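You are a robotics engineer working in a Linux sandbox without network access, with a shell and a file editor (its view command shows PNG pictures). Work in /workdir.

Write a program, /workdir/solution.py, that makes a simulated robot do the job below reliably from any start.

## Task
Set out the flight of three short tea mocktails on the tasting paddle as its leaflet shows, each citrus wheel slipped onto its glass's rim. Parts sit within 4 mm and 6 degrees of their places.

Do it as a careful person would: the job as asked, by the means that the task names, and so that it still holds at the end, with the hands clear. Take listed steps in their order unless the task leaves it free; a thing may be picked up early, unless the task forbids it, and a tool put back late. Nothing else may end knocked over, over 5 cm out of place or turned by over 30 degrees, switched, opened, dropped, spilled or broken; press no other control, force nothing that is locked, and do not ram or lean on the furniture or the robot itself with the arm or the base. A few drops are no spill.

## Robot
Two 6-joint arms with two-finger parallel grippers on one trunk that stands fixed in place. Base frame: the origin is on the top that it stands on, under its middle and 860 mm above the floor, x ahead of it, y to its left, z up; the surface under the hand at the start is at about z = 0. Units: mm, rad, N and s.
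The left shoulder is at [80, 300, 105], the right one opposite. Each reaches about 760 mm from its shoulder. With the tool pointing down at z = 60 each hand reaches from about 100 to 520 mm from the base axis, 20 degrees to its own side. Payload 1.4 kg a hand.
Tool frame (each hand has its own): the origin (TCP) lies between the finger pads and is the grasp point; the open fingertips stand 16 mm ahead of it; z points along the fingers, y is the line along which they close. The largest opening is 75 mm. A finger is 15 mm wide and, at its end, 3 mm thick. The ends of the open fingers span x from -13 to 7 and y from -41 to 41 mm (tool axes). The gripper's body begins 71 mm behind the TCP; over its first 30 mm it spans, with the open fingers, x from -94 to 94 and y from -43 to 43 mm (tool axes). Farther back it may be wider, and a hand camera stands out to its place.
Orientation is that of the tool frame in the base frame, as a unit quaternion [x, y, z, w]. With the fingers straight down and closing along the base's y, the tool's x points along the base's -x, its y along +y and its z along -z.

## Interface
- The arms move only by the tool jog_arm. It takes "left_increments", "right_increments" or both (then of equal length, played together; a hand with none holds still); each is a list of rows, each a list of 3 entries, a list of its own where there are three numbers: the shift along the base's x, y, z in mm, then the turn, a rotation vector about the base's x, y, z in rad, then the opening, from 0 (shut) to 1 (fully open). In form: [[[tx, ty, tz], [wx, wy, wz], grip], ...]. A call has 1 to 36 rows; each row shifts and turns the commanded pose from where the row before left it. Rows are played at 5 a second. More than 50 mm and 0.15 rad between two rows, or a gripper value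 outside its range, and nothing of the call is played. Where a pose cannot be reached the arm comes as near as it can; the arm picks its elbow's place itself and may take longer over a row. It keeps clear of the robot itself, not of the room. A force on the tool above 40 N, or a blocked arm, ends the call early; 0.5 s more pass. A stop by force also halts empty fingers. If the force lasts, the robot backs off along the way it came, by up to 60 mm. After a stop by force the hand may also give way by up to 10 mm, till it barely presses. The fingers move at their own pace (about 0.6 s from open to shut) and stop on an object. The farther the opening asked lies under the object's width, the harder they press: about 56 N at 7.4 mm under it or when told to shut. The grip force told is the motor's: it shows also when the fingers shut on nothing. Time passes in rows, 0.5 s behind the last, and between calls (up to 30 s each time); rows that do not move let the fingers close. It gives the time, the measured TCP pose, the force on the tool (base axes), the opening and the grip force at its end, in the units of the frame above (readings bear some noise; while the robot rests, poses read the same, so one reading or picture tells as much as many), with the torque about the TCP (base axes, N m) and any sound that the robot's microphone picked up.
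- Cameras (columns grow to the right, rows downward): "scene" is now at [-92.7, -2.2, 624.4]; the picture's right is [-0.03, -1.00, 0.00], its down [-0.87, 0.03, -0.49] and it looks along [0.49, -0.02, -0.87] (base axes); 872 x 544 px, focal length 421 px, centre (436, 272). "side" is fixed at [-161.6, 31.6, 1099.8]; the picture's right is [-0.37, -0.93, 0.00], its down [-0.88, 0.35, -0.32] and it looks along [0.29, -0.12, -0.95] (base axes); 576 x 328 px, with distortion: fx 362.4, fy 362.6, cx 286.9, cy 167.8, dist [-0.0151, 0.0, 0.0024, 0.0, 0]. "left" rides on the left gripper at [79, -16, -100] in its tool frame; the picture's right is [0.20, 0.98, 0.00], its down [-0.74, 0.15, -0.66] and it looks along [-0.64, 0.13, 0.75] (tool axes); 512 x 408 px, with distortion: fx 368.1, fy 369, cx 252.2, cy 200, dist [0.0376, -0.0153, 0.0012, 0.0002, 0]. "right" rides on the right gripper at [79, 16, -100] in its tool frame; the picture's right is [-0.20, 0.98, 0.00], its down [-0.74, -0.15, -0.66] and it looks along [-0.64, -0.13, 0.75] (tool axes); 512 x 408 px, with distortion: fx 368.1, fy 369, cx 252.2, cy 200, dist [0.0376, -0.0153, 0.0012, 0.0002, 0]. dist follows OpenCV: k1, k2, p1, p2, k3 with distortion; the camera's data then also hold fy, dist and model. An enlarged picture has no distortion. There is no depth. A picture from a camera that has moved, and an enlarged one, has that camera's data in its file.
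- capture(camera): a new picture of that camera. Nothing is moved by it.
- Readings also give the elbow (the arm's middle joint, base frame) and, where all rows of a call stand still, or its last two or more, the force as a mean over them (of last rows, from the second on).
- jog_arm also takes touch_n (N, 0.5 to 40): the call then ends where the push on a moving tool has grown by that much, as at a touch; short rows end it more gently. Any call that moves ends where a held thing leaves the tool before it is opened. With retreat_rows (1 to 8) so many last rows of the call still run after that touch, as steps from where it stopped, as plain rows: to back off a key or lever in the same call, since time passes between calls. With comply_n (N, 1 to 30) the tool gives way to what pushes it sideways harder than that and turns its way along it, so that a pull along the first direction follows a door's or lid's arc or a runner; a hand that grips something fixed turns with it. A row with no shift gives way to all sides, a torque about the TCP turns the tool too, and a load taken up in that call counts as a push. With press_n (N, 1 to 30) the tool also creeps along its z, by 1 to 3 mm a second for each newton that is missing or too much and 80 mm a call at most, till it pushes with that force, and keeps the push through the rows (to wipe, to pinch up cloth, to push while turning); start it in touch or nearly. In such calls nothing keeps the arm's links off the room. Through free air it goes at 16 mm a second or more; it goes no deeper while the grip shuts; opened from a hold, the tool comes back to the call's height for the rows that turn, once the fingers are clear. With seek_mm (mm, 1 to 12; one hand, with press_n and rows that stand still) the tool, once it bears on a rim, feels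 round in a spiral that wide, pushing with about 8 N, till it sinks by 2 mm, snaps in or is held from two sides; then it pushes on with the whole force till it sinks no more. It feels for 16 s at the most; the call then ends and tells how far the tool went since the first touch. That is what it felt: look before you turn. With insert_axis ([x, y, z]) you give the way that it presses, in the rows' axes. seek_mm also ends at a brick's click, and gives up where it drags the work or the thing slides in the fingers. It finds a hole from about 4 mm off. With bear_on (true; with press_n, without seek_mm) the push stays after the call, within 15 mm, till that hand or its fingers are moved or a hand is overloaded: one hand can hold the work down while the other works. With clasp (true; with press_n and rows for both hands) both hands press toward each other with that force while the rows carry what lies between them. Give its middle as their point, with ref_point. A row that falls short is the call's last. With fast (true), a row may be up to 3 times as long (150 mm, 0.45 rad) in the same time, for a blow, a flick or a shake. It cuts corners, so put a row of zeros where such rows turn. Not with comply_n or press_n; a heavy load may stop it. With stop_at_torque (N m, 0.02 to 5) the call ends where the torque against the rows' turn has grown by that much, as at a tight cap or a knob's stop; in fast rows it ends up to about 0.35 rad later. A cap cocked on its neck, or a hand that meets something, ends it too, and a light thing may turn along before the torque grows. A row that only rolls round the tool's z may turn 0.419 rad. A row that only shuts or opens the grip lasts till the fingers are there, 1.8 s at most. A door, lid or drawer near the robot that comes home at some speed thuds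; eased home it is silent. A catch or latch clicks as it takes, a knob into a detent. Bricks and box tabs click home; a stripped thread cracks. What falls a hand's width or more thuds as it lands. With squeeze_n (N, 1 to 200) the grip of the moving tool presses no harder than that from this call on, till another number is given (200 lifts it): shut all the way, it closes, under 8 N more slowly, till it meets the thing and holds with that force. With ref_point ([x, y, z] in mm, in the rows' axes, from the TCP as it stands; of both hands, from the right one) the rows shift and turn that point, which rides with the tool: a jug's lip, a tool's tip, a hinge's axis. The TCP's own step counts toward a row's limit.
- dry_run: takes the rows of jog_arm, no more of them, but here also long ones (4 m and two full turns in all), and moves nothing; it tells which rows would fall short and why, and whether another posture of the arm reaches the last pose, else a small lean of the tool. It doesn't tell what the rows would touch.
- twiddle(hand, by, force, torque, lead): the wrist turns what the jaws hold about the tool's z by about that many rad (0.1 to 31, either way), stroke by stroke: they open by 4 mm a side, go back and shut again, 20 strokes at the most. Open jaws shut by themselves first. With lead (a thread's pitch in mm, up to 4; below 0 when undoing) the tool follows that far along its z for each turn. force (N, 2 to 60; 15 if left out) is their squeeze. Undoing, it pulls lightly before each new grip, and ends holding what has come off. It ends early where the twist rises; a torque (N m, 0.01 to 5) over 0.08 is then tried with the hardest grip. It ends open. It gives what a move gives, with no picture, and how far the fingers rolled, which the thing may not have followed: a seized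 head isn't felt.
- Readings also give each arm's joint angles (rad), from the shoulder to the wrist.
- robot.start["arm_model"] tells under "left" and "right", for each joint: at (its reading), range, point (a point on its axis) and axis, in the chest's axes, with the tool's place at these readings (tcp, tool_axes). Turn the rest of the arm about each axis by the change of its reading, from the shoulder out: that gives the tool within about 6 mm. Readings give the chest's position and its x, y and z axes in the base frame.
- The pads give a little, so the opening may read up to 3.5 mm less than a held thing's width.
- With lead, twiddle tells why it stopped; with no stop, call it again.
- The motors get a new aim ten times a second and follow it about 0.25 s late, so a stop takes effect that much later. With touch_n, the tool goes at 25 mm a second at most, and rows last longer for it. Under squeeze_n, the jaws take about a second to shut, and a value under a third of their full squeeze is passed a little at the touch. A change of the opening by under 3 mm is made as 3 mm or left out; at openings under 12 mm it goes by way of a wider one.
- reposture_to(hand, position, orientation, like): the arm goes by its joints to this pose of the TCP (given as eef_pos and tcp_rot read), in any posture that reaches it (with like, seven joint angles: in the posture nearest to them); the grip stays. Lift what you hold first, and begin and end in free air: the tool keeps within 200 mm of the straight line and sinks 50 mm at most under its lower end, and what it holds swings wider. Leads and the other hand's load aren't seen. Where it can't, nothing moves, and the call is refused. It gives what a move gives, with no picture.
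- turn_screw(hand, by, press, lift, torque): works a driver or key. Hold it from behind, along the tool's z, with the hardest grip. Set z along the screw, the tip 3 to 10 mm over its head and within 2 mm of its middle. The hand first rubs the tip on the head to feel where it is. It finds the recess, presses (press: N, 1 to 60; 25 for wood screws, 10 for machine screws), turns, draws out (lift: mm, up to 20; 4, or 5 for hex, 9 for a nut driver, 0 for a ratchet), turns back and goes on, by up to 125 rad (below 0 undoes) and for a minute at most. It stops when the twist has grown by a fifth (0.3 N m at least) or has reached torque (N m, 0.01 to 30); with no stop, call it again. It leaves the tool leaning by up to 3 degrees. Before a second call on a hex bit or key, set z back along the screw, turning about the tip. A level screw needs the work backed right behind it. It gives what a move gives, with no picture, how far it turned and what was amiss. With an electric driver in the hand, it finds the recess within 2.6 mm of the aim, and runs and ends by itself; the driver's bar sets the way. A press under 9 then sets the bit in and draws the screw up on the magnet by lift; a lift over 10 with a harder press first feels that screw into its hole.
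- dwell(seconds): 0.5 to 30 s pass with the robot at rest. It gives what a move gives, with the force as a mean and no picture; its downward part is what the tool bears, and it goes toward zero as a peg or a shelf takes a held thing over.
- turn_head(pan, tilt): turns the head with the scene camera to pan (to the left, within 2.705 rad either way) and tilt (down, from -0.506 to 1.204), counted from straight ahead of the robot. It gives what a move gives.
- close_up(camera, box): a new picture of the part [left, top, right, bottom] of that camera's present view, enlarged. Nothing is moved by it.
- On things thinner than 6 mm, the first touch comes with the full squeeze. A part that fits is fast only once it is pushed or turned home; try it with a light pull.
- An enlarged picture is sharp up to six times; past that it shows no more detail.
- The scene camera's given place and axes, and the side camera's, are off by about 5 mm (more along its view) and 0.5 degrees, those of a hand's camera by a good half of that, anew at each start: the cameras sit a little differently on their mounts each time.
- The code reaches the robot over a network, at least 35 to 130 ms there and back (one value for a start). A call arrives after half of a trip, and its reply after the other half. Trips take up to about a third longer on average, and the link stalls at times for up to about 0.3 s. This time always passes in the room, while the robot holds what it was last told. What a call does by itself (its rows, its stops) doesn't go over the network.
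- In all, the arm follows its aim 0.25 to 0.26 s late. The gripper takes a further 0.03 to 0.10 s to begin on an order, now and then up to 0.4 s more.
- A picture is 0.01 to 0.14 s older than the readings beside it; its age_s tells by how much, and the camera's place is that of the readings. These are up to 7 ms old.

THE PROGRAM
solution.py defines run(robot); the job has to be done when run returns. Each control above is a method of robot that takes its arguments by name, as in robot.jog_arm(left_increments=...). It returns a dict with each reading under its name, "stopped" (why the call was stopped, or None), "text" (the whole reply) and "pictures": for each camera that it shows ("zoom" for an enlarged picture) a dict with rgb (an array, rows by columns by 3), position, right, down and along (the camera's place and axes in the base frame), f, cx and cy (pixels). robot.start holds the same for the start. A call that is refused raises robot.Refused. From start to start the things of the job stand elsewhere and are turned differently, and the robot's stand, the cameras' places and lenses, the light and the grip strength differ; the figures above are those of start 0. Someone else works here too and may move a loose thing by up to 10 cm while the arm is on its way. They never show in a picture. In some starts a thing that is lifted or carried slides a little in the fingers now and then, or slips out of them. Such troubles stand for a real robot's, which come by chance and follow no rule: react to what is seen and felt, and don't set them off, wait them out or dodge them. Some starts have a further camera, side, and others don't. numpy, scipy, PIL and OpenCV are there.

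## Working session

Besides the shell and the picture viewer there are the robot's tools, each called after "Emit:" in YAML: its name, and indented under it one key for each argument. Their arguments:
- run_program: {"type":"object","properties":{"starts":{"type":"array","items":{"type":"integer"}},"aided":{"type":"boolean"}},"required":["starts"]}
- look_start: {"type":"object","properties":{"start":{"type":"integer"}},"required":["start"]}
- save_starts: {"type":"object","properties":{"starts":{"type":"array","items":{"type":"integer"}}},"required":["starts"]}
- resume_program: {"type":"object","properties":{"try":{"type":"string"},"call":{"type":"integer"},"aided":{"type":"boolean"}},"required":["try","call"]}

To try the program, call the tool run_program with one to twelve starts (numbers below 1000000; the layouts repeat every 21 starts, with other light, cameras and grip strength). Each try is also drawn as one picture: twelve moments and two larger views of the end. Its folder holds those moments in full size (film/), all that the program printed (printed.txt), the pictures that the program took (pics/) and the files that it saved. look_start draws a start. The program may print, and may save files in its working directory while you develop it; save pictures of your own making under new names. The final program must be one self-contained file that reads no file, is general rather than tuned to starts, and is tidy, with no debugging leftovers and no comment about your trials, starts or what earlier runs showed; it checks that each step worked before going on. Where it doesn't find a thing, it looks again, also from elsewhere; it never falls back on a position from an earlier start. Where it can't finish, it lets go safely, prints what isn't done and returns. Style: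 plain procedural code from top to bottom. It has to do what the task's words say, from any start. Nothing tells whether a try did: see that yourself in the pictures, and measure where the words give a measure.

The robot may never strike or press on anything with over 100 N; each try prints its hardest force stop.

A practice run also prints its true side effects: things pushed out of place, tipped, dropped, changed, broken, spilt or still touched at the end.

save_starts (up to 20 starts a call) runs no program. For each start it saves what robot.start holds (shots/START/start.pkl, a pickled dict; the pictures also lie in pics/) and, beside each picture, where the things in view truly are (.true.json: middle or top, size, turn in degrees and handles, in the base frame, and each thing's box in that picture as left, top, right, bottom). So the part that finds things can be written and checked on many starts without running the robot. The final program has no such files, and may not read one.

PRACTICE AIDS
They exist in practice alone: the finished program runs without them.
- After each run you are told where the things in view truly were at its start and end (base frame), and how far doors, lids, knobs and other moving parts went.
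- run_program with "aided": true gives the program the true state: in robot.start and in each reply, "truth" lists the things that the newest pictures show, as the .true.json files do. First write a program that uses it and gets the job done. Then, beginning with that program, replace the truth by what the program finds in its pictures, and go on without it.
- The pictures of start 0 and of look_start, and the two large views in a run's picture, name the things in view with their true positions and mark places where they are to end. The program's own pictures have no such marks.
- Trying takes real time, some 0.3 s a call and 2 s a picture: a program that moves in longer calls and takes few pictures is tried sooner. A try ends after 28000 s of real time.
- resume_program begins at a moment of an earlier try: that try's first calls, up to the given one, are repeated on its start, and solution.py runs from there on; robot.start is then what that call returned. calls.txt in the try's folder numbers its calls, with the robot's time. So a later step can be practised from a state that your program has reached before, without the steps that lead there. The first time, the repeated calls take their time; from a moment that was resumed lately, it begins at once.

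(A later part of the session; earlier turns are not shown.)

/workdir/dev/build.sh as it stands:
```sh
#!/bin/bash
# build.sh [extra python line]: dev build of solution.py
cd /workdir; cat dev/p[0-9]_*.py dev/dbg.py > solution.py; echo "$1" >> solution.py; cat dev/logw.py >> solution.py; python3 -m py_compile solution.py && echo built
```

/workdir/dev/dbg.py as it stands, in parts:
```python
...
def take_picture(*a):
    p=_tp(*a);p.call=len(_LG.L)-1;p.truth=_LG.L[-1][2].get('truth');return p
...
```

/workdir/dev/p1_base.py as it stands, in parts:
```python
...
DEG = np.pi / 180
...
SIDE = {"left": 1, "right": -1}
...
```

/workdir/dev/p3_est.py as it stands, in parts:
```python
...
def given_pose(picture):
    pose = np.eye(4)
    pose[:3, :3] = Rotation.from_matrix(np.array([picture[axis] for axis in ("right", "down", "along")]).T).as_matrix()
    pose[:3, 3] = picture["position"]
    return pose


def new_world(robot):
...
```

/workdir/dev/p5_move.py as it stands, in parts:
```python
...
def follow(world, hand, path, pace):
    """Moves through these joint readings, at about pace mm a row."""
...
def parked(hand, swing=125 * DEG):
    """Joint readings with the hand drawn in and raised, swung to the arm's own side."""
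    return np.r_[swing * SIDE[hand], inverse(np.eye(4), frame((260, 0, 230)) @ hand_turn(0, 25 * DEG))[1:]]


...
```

```bash
cd /workdir; for f in dbg logw mock rep ov brief off tl; do echo "### $f"; cat dev/$f.py; done; ls runs shots shots/0 shots/0/pics
```

```text
### dbg

# ---- dev hooks
np.set_printoptions(suppress=True,linewidth=220,precision=1)
def kind_of(name): return name.split()[-1]
def true_pose(t):
    k=kind_of(t['name']);T=frame(t['centre'],t['yaw']*DEG*UP)
    return T@frame({'paddle':(-30,0,-9),'flask':(0,0,-48.5),'glass':(0,0,-45),'card':(0,0,-20),'wheel':(0,0,-0.3)}.get(k,(0,0,0)))
def truth_things(w,T):
    n={}
    for t in T:
        kd=kind_of(t['name']);n[kd]=n.get(kd,0)+1
        if kd not in SHAPES: continue
        name='paddle' if kd=='paddle' else f'{kd} {n[kd]}' if kd in('glass','ball') else t['name'].split()[0]+' '+kd
        th=Record(name=name,kind=kd,shape=SHAPES[kd],stand=list(STANDS.get(kd,[])));w.things[name]=th
        P=true_pose(t)
        if kd in('glass','ball','flask'): P=frame(P[:3,3])
        put(w,th,None,P,spread((3,3,.02),(.01,.01,1)))
_FITS=[];_fit=fit_outline;_obs=observe;_glide=glide;_travel=travel;_shut=shut;_last=[None];_NP=[0];_tp=take_picture
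def fit_outline(*a):
    _last[0]=_fit(*a);return _last[0]
def take_picture(*a):
    p=_tp(*a);p.call=len(_LG.L)-1;p.truth=_LG.L[-1][2].get('truth');return p
def observe(world,picture,thing):
    rel=lambda: inv(camera_pose(world,picture.camera))@pose_of(world,thing.name)
    r0=rel();ok=_obs(world,picture,thing);f=_last[0]
    if f is not None:
        _FITS.append((picture.call,thing.name,ok,project(picture,carried(r0@nudge(f.change),f.edge[:,:3])).astype('f4')))
        s=''
        T=[t for t in picture.truth or [] if kind_of(t['name'])==thing.kind]
        if T:
            c=carried(pose_of(world,thing.name),{'paddle':(30,0,9),'flask':(0,0,48.5),'glass':(0,0,45),'card':(0,0,20)}.get(thing.kind,(0,0,0)))
            t=min(T,key=lambda t:norm(c-t['centre']));s='err %s tilt %s/%.1f'%(c-t['centre'],t['tilt'],lean_of(pose_of(world,thing.name))/DEG)
        if picture.call>8 or not ok: print('   ',picture.camera[0],thing.name,'' if ok else 'NO','%.2f/%d'%(f.support,f.count),f.change/spread(1,1),s)
    elif picture.call>8: print('   ',picture.camera[0],thing.name,'hidden')
    return ok
def glide(world,*a,**k):
    n=len(_LG.L);r=_glide(world,*a,**k);print('  glide %.1f %.1f in %d'%(*r,len(_LG.L)-n));return r
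def travel(world,hand,goal):
    _travel(world,hand,goal);print('  travel',hand,pose_of(world,hand)[:3,3],'miss',pose_of(world,hand)[:3,3]-tool_at(arm_model(world,hand),goal)[:3,3])
def shut(world,hand,squeeze):
    _shut(world,hand,squeeze);print('  shut',world.arms[hand].width,_LG.L[-1][2][hand+'_grasp_force'])
# event log for offline replay of the estimator
_EV=[];_DEPTH=[0]
def _event(name,pack):
    f=globals()[name]
    def g(world,*a,**k):
        if not _DEPTH[0]: _EV.append((name,len(_LG.L)-1,pack(world,*a,**k)))
        _DEPTH[0]+=1
        try: return f(world,*a,**k)
        finally: _DEPTH[0]-=1
    globals()[name]=g
_event('note_readings',lambda w,r:None)
_event('put',lambda w,t,par,pose,dev:(t.name,t.kind,bool(t.stand),par,pose.copy(),np.array(dev)))
_event('loosen',lambda w,n,dev,about=np.eye(4):(n,np.array(dev),about.copy()))
_event('observe',lambda w,p,t:(p.camera,p.call,t.name,w.cameras['scene'].mount))
_event('observe_fingers',lambda w,p:(p.camera,p.call))
### logw

import pickle as _pk, sys as _sys, traceback as _tb
class _Log:
    def __init__(s,robot):
        s.r=robot; s.start=robot.start; s.Refused=robot.Refused; s.L=[('start',{},s.strip(robot.start))]
    def strip(s,r):
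        d=dict(r); d['pictures']={k:{a:b for a,b in v.items() if a!='rgb'} for k,v in r.get('pictures',{}).items()}; return d
    def __getattr__(s,n):
        def f(**k):
            try: r=getattr(s.r,n)(**k)
            except s.Refused as e:
                s.L.append((n,k,{'refused':str(e)})); raise
            s.L.append((n,k,s.strip(r))); return r
        return f
_run=run
def run(robot):
    lg=_Log(robot); globals()['_LG']=lg; so=_sys.stdout; fo=open('log.txt','w')
    class W:
        nl=True
        def write(s,t):
            if s.nl and t.strip(): fo.write('[%d] '%(len(lg.L)-1))
            fo.write(t); fo.flush(); s.nl=t.endswith('\n')
        def flush(s): pass
    _sys.stdout=W()
    try: _run(lg)
    except Exception:
        t=_tb.format_exc(); print(t); so.write(t[-600:])
    finally:
        _sys.stdout=so; fo.close(); _pk.dump(lg.L,open('log.pkl','wb')); _pk.dump(globals().get('_FITS'),open('fits.pkl','wb')); _pk.dump(globals().get('_EV'),open('events.pkl','wb'))
### mock
"mock.py starts...: kinematic dry run of the whole job (no vision), to test the planner"
exec(open('/workdir/dev/off.py').read())
import traceback
class Mock:
    def __init__(s,start):
        s.start=start;s.q={h:read_joints(h,start) for h in SIDE};s.cmd={h:forward(FEET[h],s.q[h]) for h in SIDE};s.w={h:75. for h in SIDE};s.rows=0;s.calls=0;s.hold=0
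    def reply(s):
        r={'stopped':None}
        for h in SIDE:
            a,b,c,d,e,f=s.q[h];sg=SIDE[h]
            r[h+'_joint angles']=[-sg*a,b,0,c,d,np.pi/2-sg*e,-sg*f];r[h+'_eef_pos']=s.cmd[h][:3,3].copy();r[h+'_width']=s.w[h];r[h+'_grasp_force']=10
        return r
    def jog_arm(s,**k):
        s.calls+=1
        for h in SIDE:
            for t,w,g in k.get(h+'_increments',[]):
                assert norm(t)<50 and norm(w)<.15
                s.cmd[h]=frame(s.cmd[h][:3,3]+t,w)@frame(turn=turn_of(s.cmd[h]));s.q[h]=inverse(FEET[h],s.cmd[h]);s.w[h]=75*g if g else s.hold-1;s.rows+=1
        return s.reply()
def survey(world):
    for hand in SIDE: follow(world, hand, [parked(hand, 0), parked(hand)], 28.0)
    truth_things(world,shot_truth(S))
def take_picture(*a): return None
def observe(*a): return True
def observe_fingers(*a): return True
_take=take;_travel=travel;_nw=new_world;out=[]
def new_world(r):
    global W;W=_nw(r);return W
def take(w,t,plan):
    w.robot.hold=HANDLING[t.kind].width;out.append('%s%s%d/%.0f'%(t.kind[0],plan.hand[0].upper(),round(np.arccos(-(plan.turn @ plan.grip)[2, 2]) / DEG),plan.cost));return _take(w,t,plan)
def travel(w,h,g):
    global LAST;LAST=(h,g);t=time.time();r=_travel(w,h,g)
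    if time.time()-t>4: out.append('(%.0fs)'%(time.time()-t))
    return r
_print=print
def print(*a): pass
ONLY=('flask','glass','ball','wheel','card')
if __name__=='__main__':
  for S in map(int,sys.argv[1:]):
    out.clear();t0=time.time();R=Mock(pickle.load(open(f'/workdir/shots/{S}/start.pkl','rb')))
    try: run(R)
    except Exception as e:
        out.append('!! %r line %s'%(e,[f.lineno for f in traceback.extract_tb(e.__traceback__) if 'p8' in f.filename]))
    _print(S,' '.join(out),'%.0fs'%(time.time()-t0),R.calls,flush=True)
### rep
"replay(run) : generator over the estimator events of a run, with the present program parts"
exec(open('/workdir/dev/off.py').read())
MID={'paddle':(30,0,9),'flask':(0,0,48.5),'glass':(0,0,45),'card':(0,0,20)}
_fo=fit_outline;_last=[None]
def fit_outline(*a):
    _last[0]=_fo(*a);return _last[0]
def replay(run,upto=1e9):
    run=glob.glob('/workdir/runs/%s*'%run)[0];C=calls(run);E=pickle.load(open(run+'/events.pkl','rb'));w=new_world(Record(start=C[0][2]));pic=None
    for name,call,a in E:
        if call>upto: return
        if name=='note_readings':
            if call: note_readings(w,C[call][2])
        elif name=='loosen': loosen(w,*a)
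        elif name=='put':
            n,kd,stand,par,pose,dev=a;th=w.things.setdefault(n,Record(name=n,kind=kd,shape=SHAPES[kd]));th.stand=list(STANDS.get(kd,[]))*stand;put(w,th,par,pose,dev)
        else:
            if pic is None or pic.call!=a[1]:
                sh=dict(C[a[1]][2]['pictures']['zoom']);sh['rgb']=cv2.imread(C[a[1]][3])[:,:,::-1].copy();pic=prepared(a[0],sh);pic.call=a[1]
            if name=='observe_fingers': observe_fingers(w,pic);continue
            w.cameras['scene'].mount=a[3];th=w.things[a[2]];ok=observe(w,pic,th);P=pose_of(w,th.name);c=carried(P,MID.get(th.kind,(0,0,0)))
            T=[t for t in C[a[1]][2].get('truth') or [] if kind_of(t['name'])==th.kind];t=min(T,key=lambda t:norm(c-t['centre'])) if T else None
            if t and norm(c-t['centre'])>25: t=None
            yield Record(w=w,call=a[1],pic=pic,thing=th,ok=ok,fit=_last[0],rel=inv(camera_pose(w,a[0]))@P,pose=P,truth=t,err=c-t['centre'] if t else None)
def rectified(pic,rel,half=36,low=-22,high=112,s=4):
    "picture on the plane through the thing's axis, facing the eye"
    eye=inv(rel)[:3,3];u=unit(np.cross(UP,eye));U,Z=np.meshgrid(np.arange(-half,half,1/s)+.5/s,np.arange(high,low,-1/s)-.5/s)
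    M=lambda p:project(pic,carried(rel,p))
    im=cv2.remap(pic.rgb,(M(U[...,None]*u+Z[...,None]*UP)-.5).astype('f4'),None,cv2.INTER_CUBIC)
    n=unit(eye*(1,1,0))
    def to(p):
        q=eye+(p-eye)*((eye@n)/((eye-p)@n))[:,None];return np.c_[(q@u+half)*s,(high-q[:,2])*s]
    return im,to
def facing(pic,rel,mid=(0,0,45),hw=36,hh=62,s=4):
    "picture on the plane across the line of sight"
    eye=inv(rel)[:3,3];mid=np.array(mid,float);n=unit(eye-mid);u=unit(np.cross(UP,n));v=np.cross(n,u)
    U,V=np.meshgrid(np.arange(-hw,hw,1/s)+.5/s,np.arange(hh,-hh,-1/s)-.5/s)
    im=cv2.remap(pic.rgb,(project(pic,carried(rel,mid+U[...,None]*u+V[...,None]*v))-.5).astype('f4'),None,cv2.INTER_CUBIC)
    def to(p):
        q=eye+(p-eye)*(((eye-mid)@n)/((eye-p)@n))[:,None]-mid;return np.c_[(q@u+hw)*s,(hh-q@v)*s]
    return im,to
def dots(im,px,col=(0,255,0),r=12):
    for u in px-.5: cv2.circle(im,(int(u[0]*16),int(u[1]*16)),r,col,-1,16,4)
    return im
### ov
"ov.py run cols width call... : overlays of the fits on the pictures of those calls -> tmp/a.png"
import sys,pickle,glob,cv2,numpy as np,os
run=glob.glob('/workdir/runs/%s*'%sys.argv[1])[0];cols=int(sys.argv[2]);W=int(sys.argv[3])
F=pickle.load(open(run+'/fits.pkl','rb'));L=pickle.load(open(run+'/log.pkl','rb'))
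fs=[f for f in sorted(glob.glob(run+'/pics/*.png'),key=lambda f:int(os.path.basename(f).split('_')[0])) if '/000_' not in f]
idx=[i for i,l in enumerate(L) if i and l[2].get('pictures')];M=dict(zip(idx,fs));ims=[]
for a in sys.argv[4:]:
    c=int(a.rstrip('n'));im=cv2.imread(M[c]);s=W/im.shape[1];im=cv2.resize(im,None,fx=s,fy=s,interpolation=cv2.INTER_CUBIC if s>1 else cv2.INTER_AREA)
    for call,name,ok,px in F:
        if call==c and not a.endswith('n'):
            for u in px*s-.5: cv2.circle(im,(int(u[0]*16),int(u[1]*16)),12,(0,255,0) if ok else (255,0,255),-1,16,4)
    cv2.putText(im,str(c),(4,16),0,.6,(255,255,255),2);ims.append(im)
h=max(i.shape[0] for i in ims);ims=[cv2.copyMakeBorder(i,0,h-i.shape[0],0,max(0,W-i.shape[1]),0)[:,:W] for i in ims]
while len(ims)%cols: ims.append(ims[0]*0)
cv2.imwrite('/workdir/tmp/a.png',np.vstack([np.hstack(ims[i:i+cols]) for i in range(0,len(ims),cols)]))
### brief
"brief.py run: one line per part"
import sys,glob,re
for run in sys.argv[1:]:
  for d in sorted(glob.glob('/workdir/runs/%s*'%run)):
    print('#',d[-12:]);cur=None;last='';line=''
    for l in open(d+'/log.txt'):
        l=re.sub(r'\s+',' ',l.strip()).replace('[ ','[').replace(' ]',']')
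        m=re.search(r'== (\w+ \w+) (.*)',l)
        if m: print(line);cur=m[1];line=l.replace('== ','');continue
        if cur and ' '+cur+' ' in ' '+l and 'err' in l: last=l[l.index('err')+4:]+' '+re.search(r'(NO )?\d\.\d\d(?=/)',l)[0]
        if ' down ' in l: line+=' | pre '+last
        if ' seat ' in l: line+=' | seat '+l[l.index('seat')+5:]+' '+last
        if ' left [' in l and 'travel' not in l: line+=' | left '+last
        if 'Trouble' in l or '!!' in l or 'Error' in l: line+='\n     '+l[:150]+'\n     '
    print(line)
### off
"offline helpers: exec the program parts into this namespace"
import glob,json,pickle,os,sys,time
for _f in sorted(glob.glob('/workdir/dev/p[0-9]_*.py')): exec(compile(open(_f).read(),_f,'exec'))
np.set_printoptions(suppress=True,linewidth=220,precision=2)
def load(f):
    c=json.load(open(f[:-4]+'.json')); c['rgb']=cv2.imread(f)[:,:,::-1].copy()
    if 'dist' in c:
        K=np.array([[c['f'],0,c['cx']-.5],[0,c['fy'],c['cy']-.5],[0,0,1]]);K2=K.copy();K2[1,1]=c['f']
        c['rgb']=cv2.undistort(c['rgb'],K,np.array(c['dist']),None,K2)
    return c
def calls(run):
    L=pickle.load(open(run+'/log.pkl','rb'));fs=[f for f in sorted(glob.glob(run+'/pics/*.png'),key=lambda f:int(os.path.basename(f).split('_')[0])) if '/000_' not in f];k=0;out=[]
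    for i,(n,a,r) in enumerate(L):
        f=None
        if i and r.get('pictures'): f=fs[k];k+=1
        out.append((n,a,r,f))
    for cam in out[0][2]['pictures']: out[0][2]['pictures'][cam]['rgb']=np.zeros((544,872,3) if cam=='scene' else (408,512,3),'u1')
    return out
def kind_of(name): return name.split()[-1]
def true_pose(t):
    k=kind_of(t['name']);T=frame(t['centre'],t['yaw']*DEG*UP)
    return T@frame({'paddle':(-30,0,-9),'flask':(0,0,-48.5),'glass':(0,0,-45),'card':(0,0,-20),'wheel':(0,0,-0.3)}.get(k,(0,0,0)))
def overlay(pic,edge,rel,im=None,col=(0,255,0),s=1):
    im=cv2.resize(pic.rgb,None,fx=s,fy=s,interpolation=cv2.INTER_CUBIC) if im is None else im
    for u in project(pic,carried(rel,edge[:,:3]))*s-.5: cv2.circle(im,(int(u[0]*16),int(u[1]*16)),13,col,-1,16,4)
    return im
def save(f,im): cv2.imwrite(f,np.ascontiguousarray(im[:,:,::-1]))
def tile(ims,cols,w=None):
    if w: ims=[cv2.resize(i,(w,i.shape[0]*w//i.shape[1]),interpolation=cv2.INTER_AREA) for i in ims]
    h=max(i.shape[0] for i in ims);W=max(i.shape[1] for i in ims);ims=[cv2.copyMakeBorder(i,0,h-i.shape[0],0,W-i.shape[1],0) for i in ims]
    while len(ims)%cols: ims.append(ims[0]*0)
    return np.vstack([np.hstack(ims[i:i+cols]) for i in range(0,len(ims),cols)])
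STANDS={'card':[box((-40,40),(-16,16),(-6,11))],'wheel':[box((-1.5,1.5),(-29,29),(-27.5,2)),box((-28,28),(-29,29),(-27.5,-23.5))]}
def truth_things(w,T):
    n={}
    for t in T:
        kd=kind_of(t['name']);n[kd]=n.get(kd,0)+1
        if kd not in SHAPES: continue
        name='paddle' if kd=='paddle' else f'{kd} {n[kd]}' if kd in('glass','ball') else t['name'].split()[0]+' '+kd
        th=Record(name=name,kind=kd,shape=SHAPES[kd],stand=list(STANDS.get(kd,[])));w.things[name]=th
        P=true_pose(t)
        if kd in('glass','ball','flask'): P=frame(P[:3,3])
        put(w,th,None,P,spread((1,1,.02),(.01,.01,.5)))
def shot_truth(s):
    T=[]
    for f in sorted(glob.glob(f'/workdir/shots/{s}/pics/*.true.json')):
        for t in json.load(open(f))['things']:
            if not any(t['name']==u['name'] and t['centre']==u['centre'] for u in T): T.append(t)
    return T
### tl
import sys,glob,json,pickle,os
sys.path.insert(0,'/workdir/dev')
from kin import *
def load(f):
    c=json.load(open(f[:-4]+'.json'))
    for k in('position','right','down','along'): c[k]=np.array(c[k])
    c['rgb']=cv2.imread(f)[:,:,::-1].copy(); return c
def proj(c,P):
    P=np.asarray(P,float); v=P-c['position']; z=v@c['along']; x=v@c['right']/z; y=v@c['down']/z
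    if 'dist' in c:
        k1,k2,p1,p2,k3=c['dist']; r2=x*x+y*y; d=1+k1*r2+k2*r2*r2
        x,y=x*d+2*p1*x*y+p2*(r2+2*x*x),y*d+p1*(r2+2*y*y)+2*p2*x*y
    return np.stack([c['cx']+c['f']*x,c['cy']+c.get('fy',c['f'])*y],-1)
def back(c,uv,z):
    uv=np.asarray(uv,float); d=c['along']+np.multiply.outer((uv[...,0]-c['cx'])/c['f'],c['right'])+np.multiply.outer((uv[...,1]-c['cy'])/c['f'],c['down'])
    return c['position']+d*((z-c['position'][2])/d[...,2])[...,None]
def rect(c,o,a,b,ra,rb,s):
    A,B=np.meshgrid(np.arange(ra[0],ra[1],1/s),np.arange(rb[0],rb[1],1/s))
    uv=proj(c,np.asarray(o,float)+A[...,None]*np.asarray(a)+B[...,None]*np.asarray(b)).astype(np.float32)
    im=cv2.remap(c['rgb'],uv[...,0],uv[...,1],cv2.INTER_CUBIC)
    return im
def grid(im,ra,rb,s,st=10):
    im=im.copy()
    for a in range(int(np.ceil(ra[0]/st))*st,ra[1],st):
        x=int((a-ra[0])*s); cv2.line(im,(x,0),(x,8),(0,255,255)); cv2.putText(im,str(a),(x+1,18),0,.35,(0,255,255))
        for b in range(int(np.ceil(rb[0]/st))*st,rb[1],st): cv2.circle(im,(x,int((b-rb[0])*s)),1,(0,255,255),-1)
    for b in range(int(np.ceil(rb[0]/st))*st,rb[1],st):
        y=int((b-rb[0])*s); cv2.putText(im,str(b),(1,y+4),0,.35,(0,255,255))
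    return im
def save(f,im): cv2.imwrite(f,np.ascontiguousarray(im[:,:,::-1]))
runs:
002_start0
003_start14
004_start0
005_start0
005_start4
005_start9
006_start0
007_start0
008_start0
009_start0
009_start9
010_start9
011_start0
012_start0
013_start0
014_start0
015_start0
015_start2
016_start7
017_start0
018_start0

shots:
0
1
10
11
12
13
14
15
16
17
18
19
2
3
4
5
6
7
8
9

shots/0:
pics
start.pkl

shots/0/pics:
000_left.json
000_left.png
000_left.true.json
000_right.json
000_right.png
000_right.true.json
000_scene.json
000_scene.png
000_scene.true.json
000_side.json
000_side.png
000_side.true.json
```

View /workdir/start0/pics/000_scene.png

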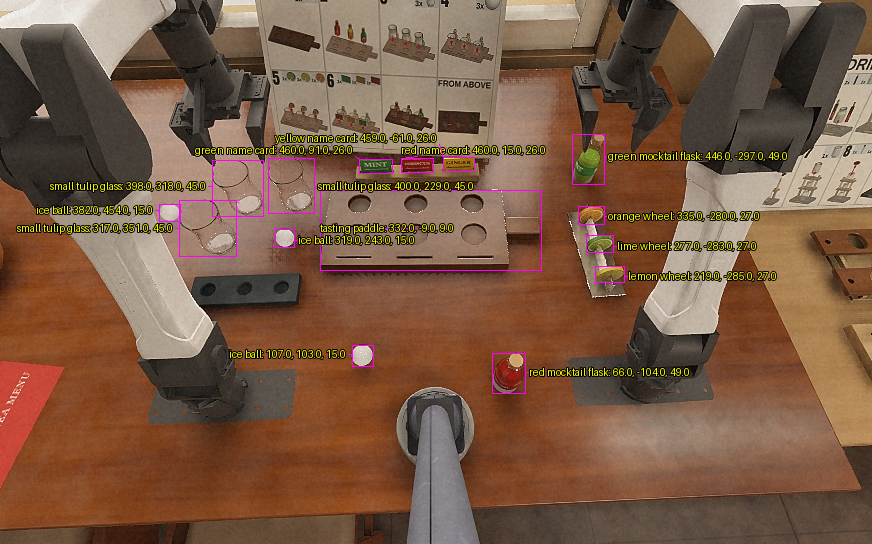

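```bash
cd /workdir; cat > dev/e10.py <<'EOF'
def run(robot):
    world = new_world(robot)
    robot.turn_head(pan=0.0, tilt=1.07)
    for hand in SIDE:
        follow(world, hand, [parked(hand, 0), parked(hand), np.array([125*DEG*SIDE[hand],.3,.75,1.45,0,0])], 28.0)
    reply = robot.capture(camera="scene")
    world.cameras["scene"].mount = given_pose(reply["pictures"]["scene"])
    for low, high in ((-600, -150), (-230, 230), (150, 600)):
        take_picture(world, "scene", [(x, y, z) for x in (10, 490) for y in (low, high) for z in (0, 90)])
    for xs in ((0,290),(220,510)):
      for low, high in ((-600, -150), (-230, 230), (150, 600)):
        take_picture(world, "scene", [(x, y, z) for x in xs for y in (low, high) for z in (0, 90)])
EOF
dev/build.sh "$(cat dev/e10.py)"
```

```text
built
```

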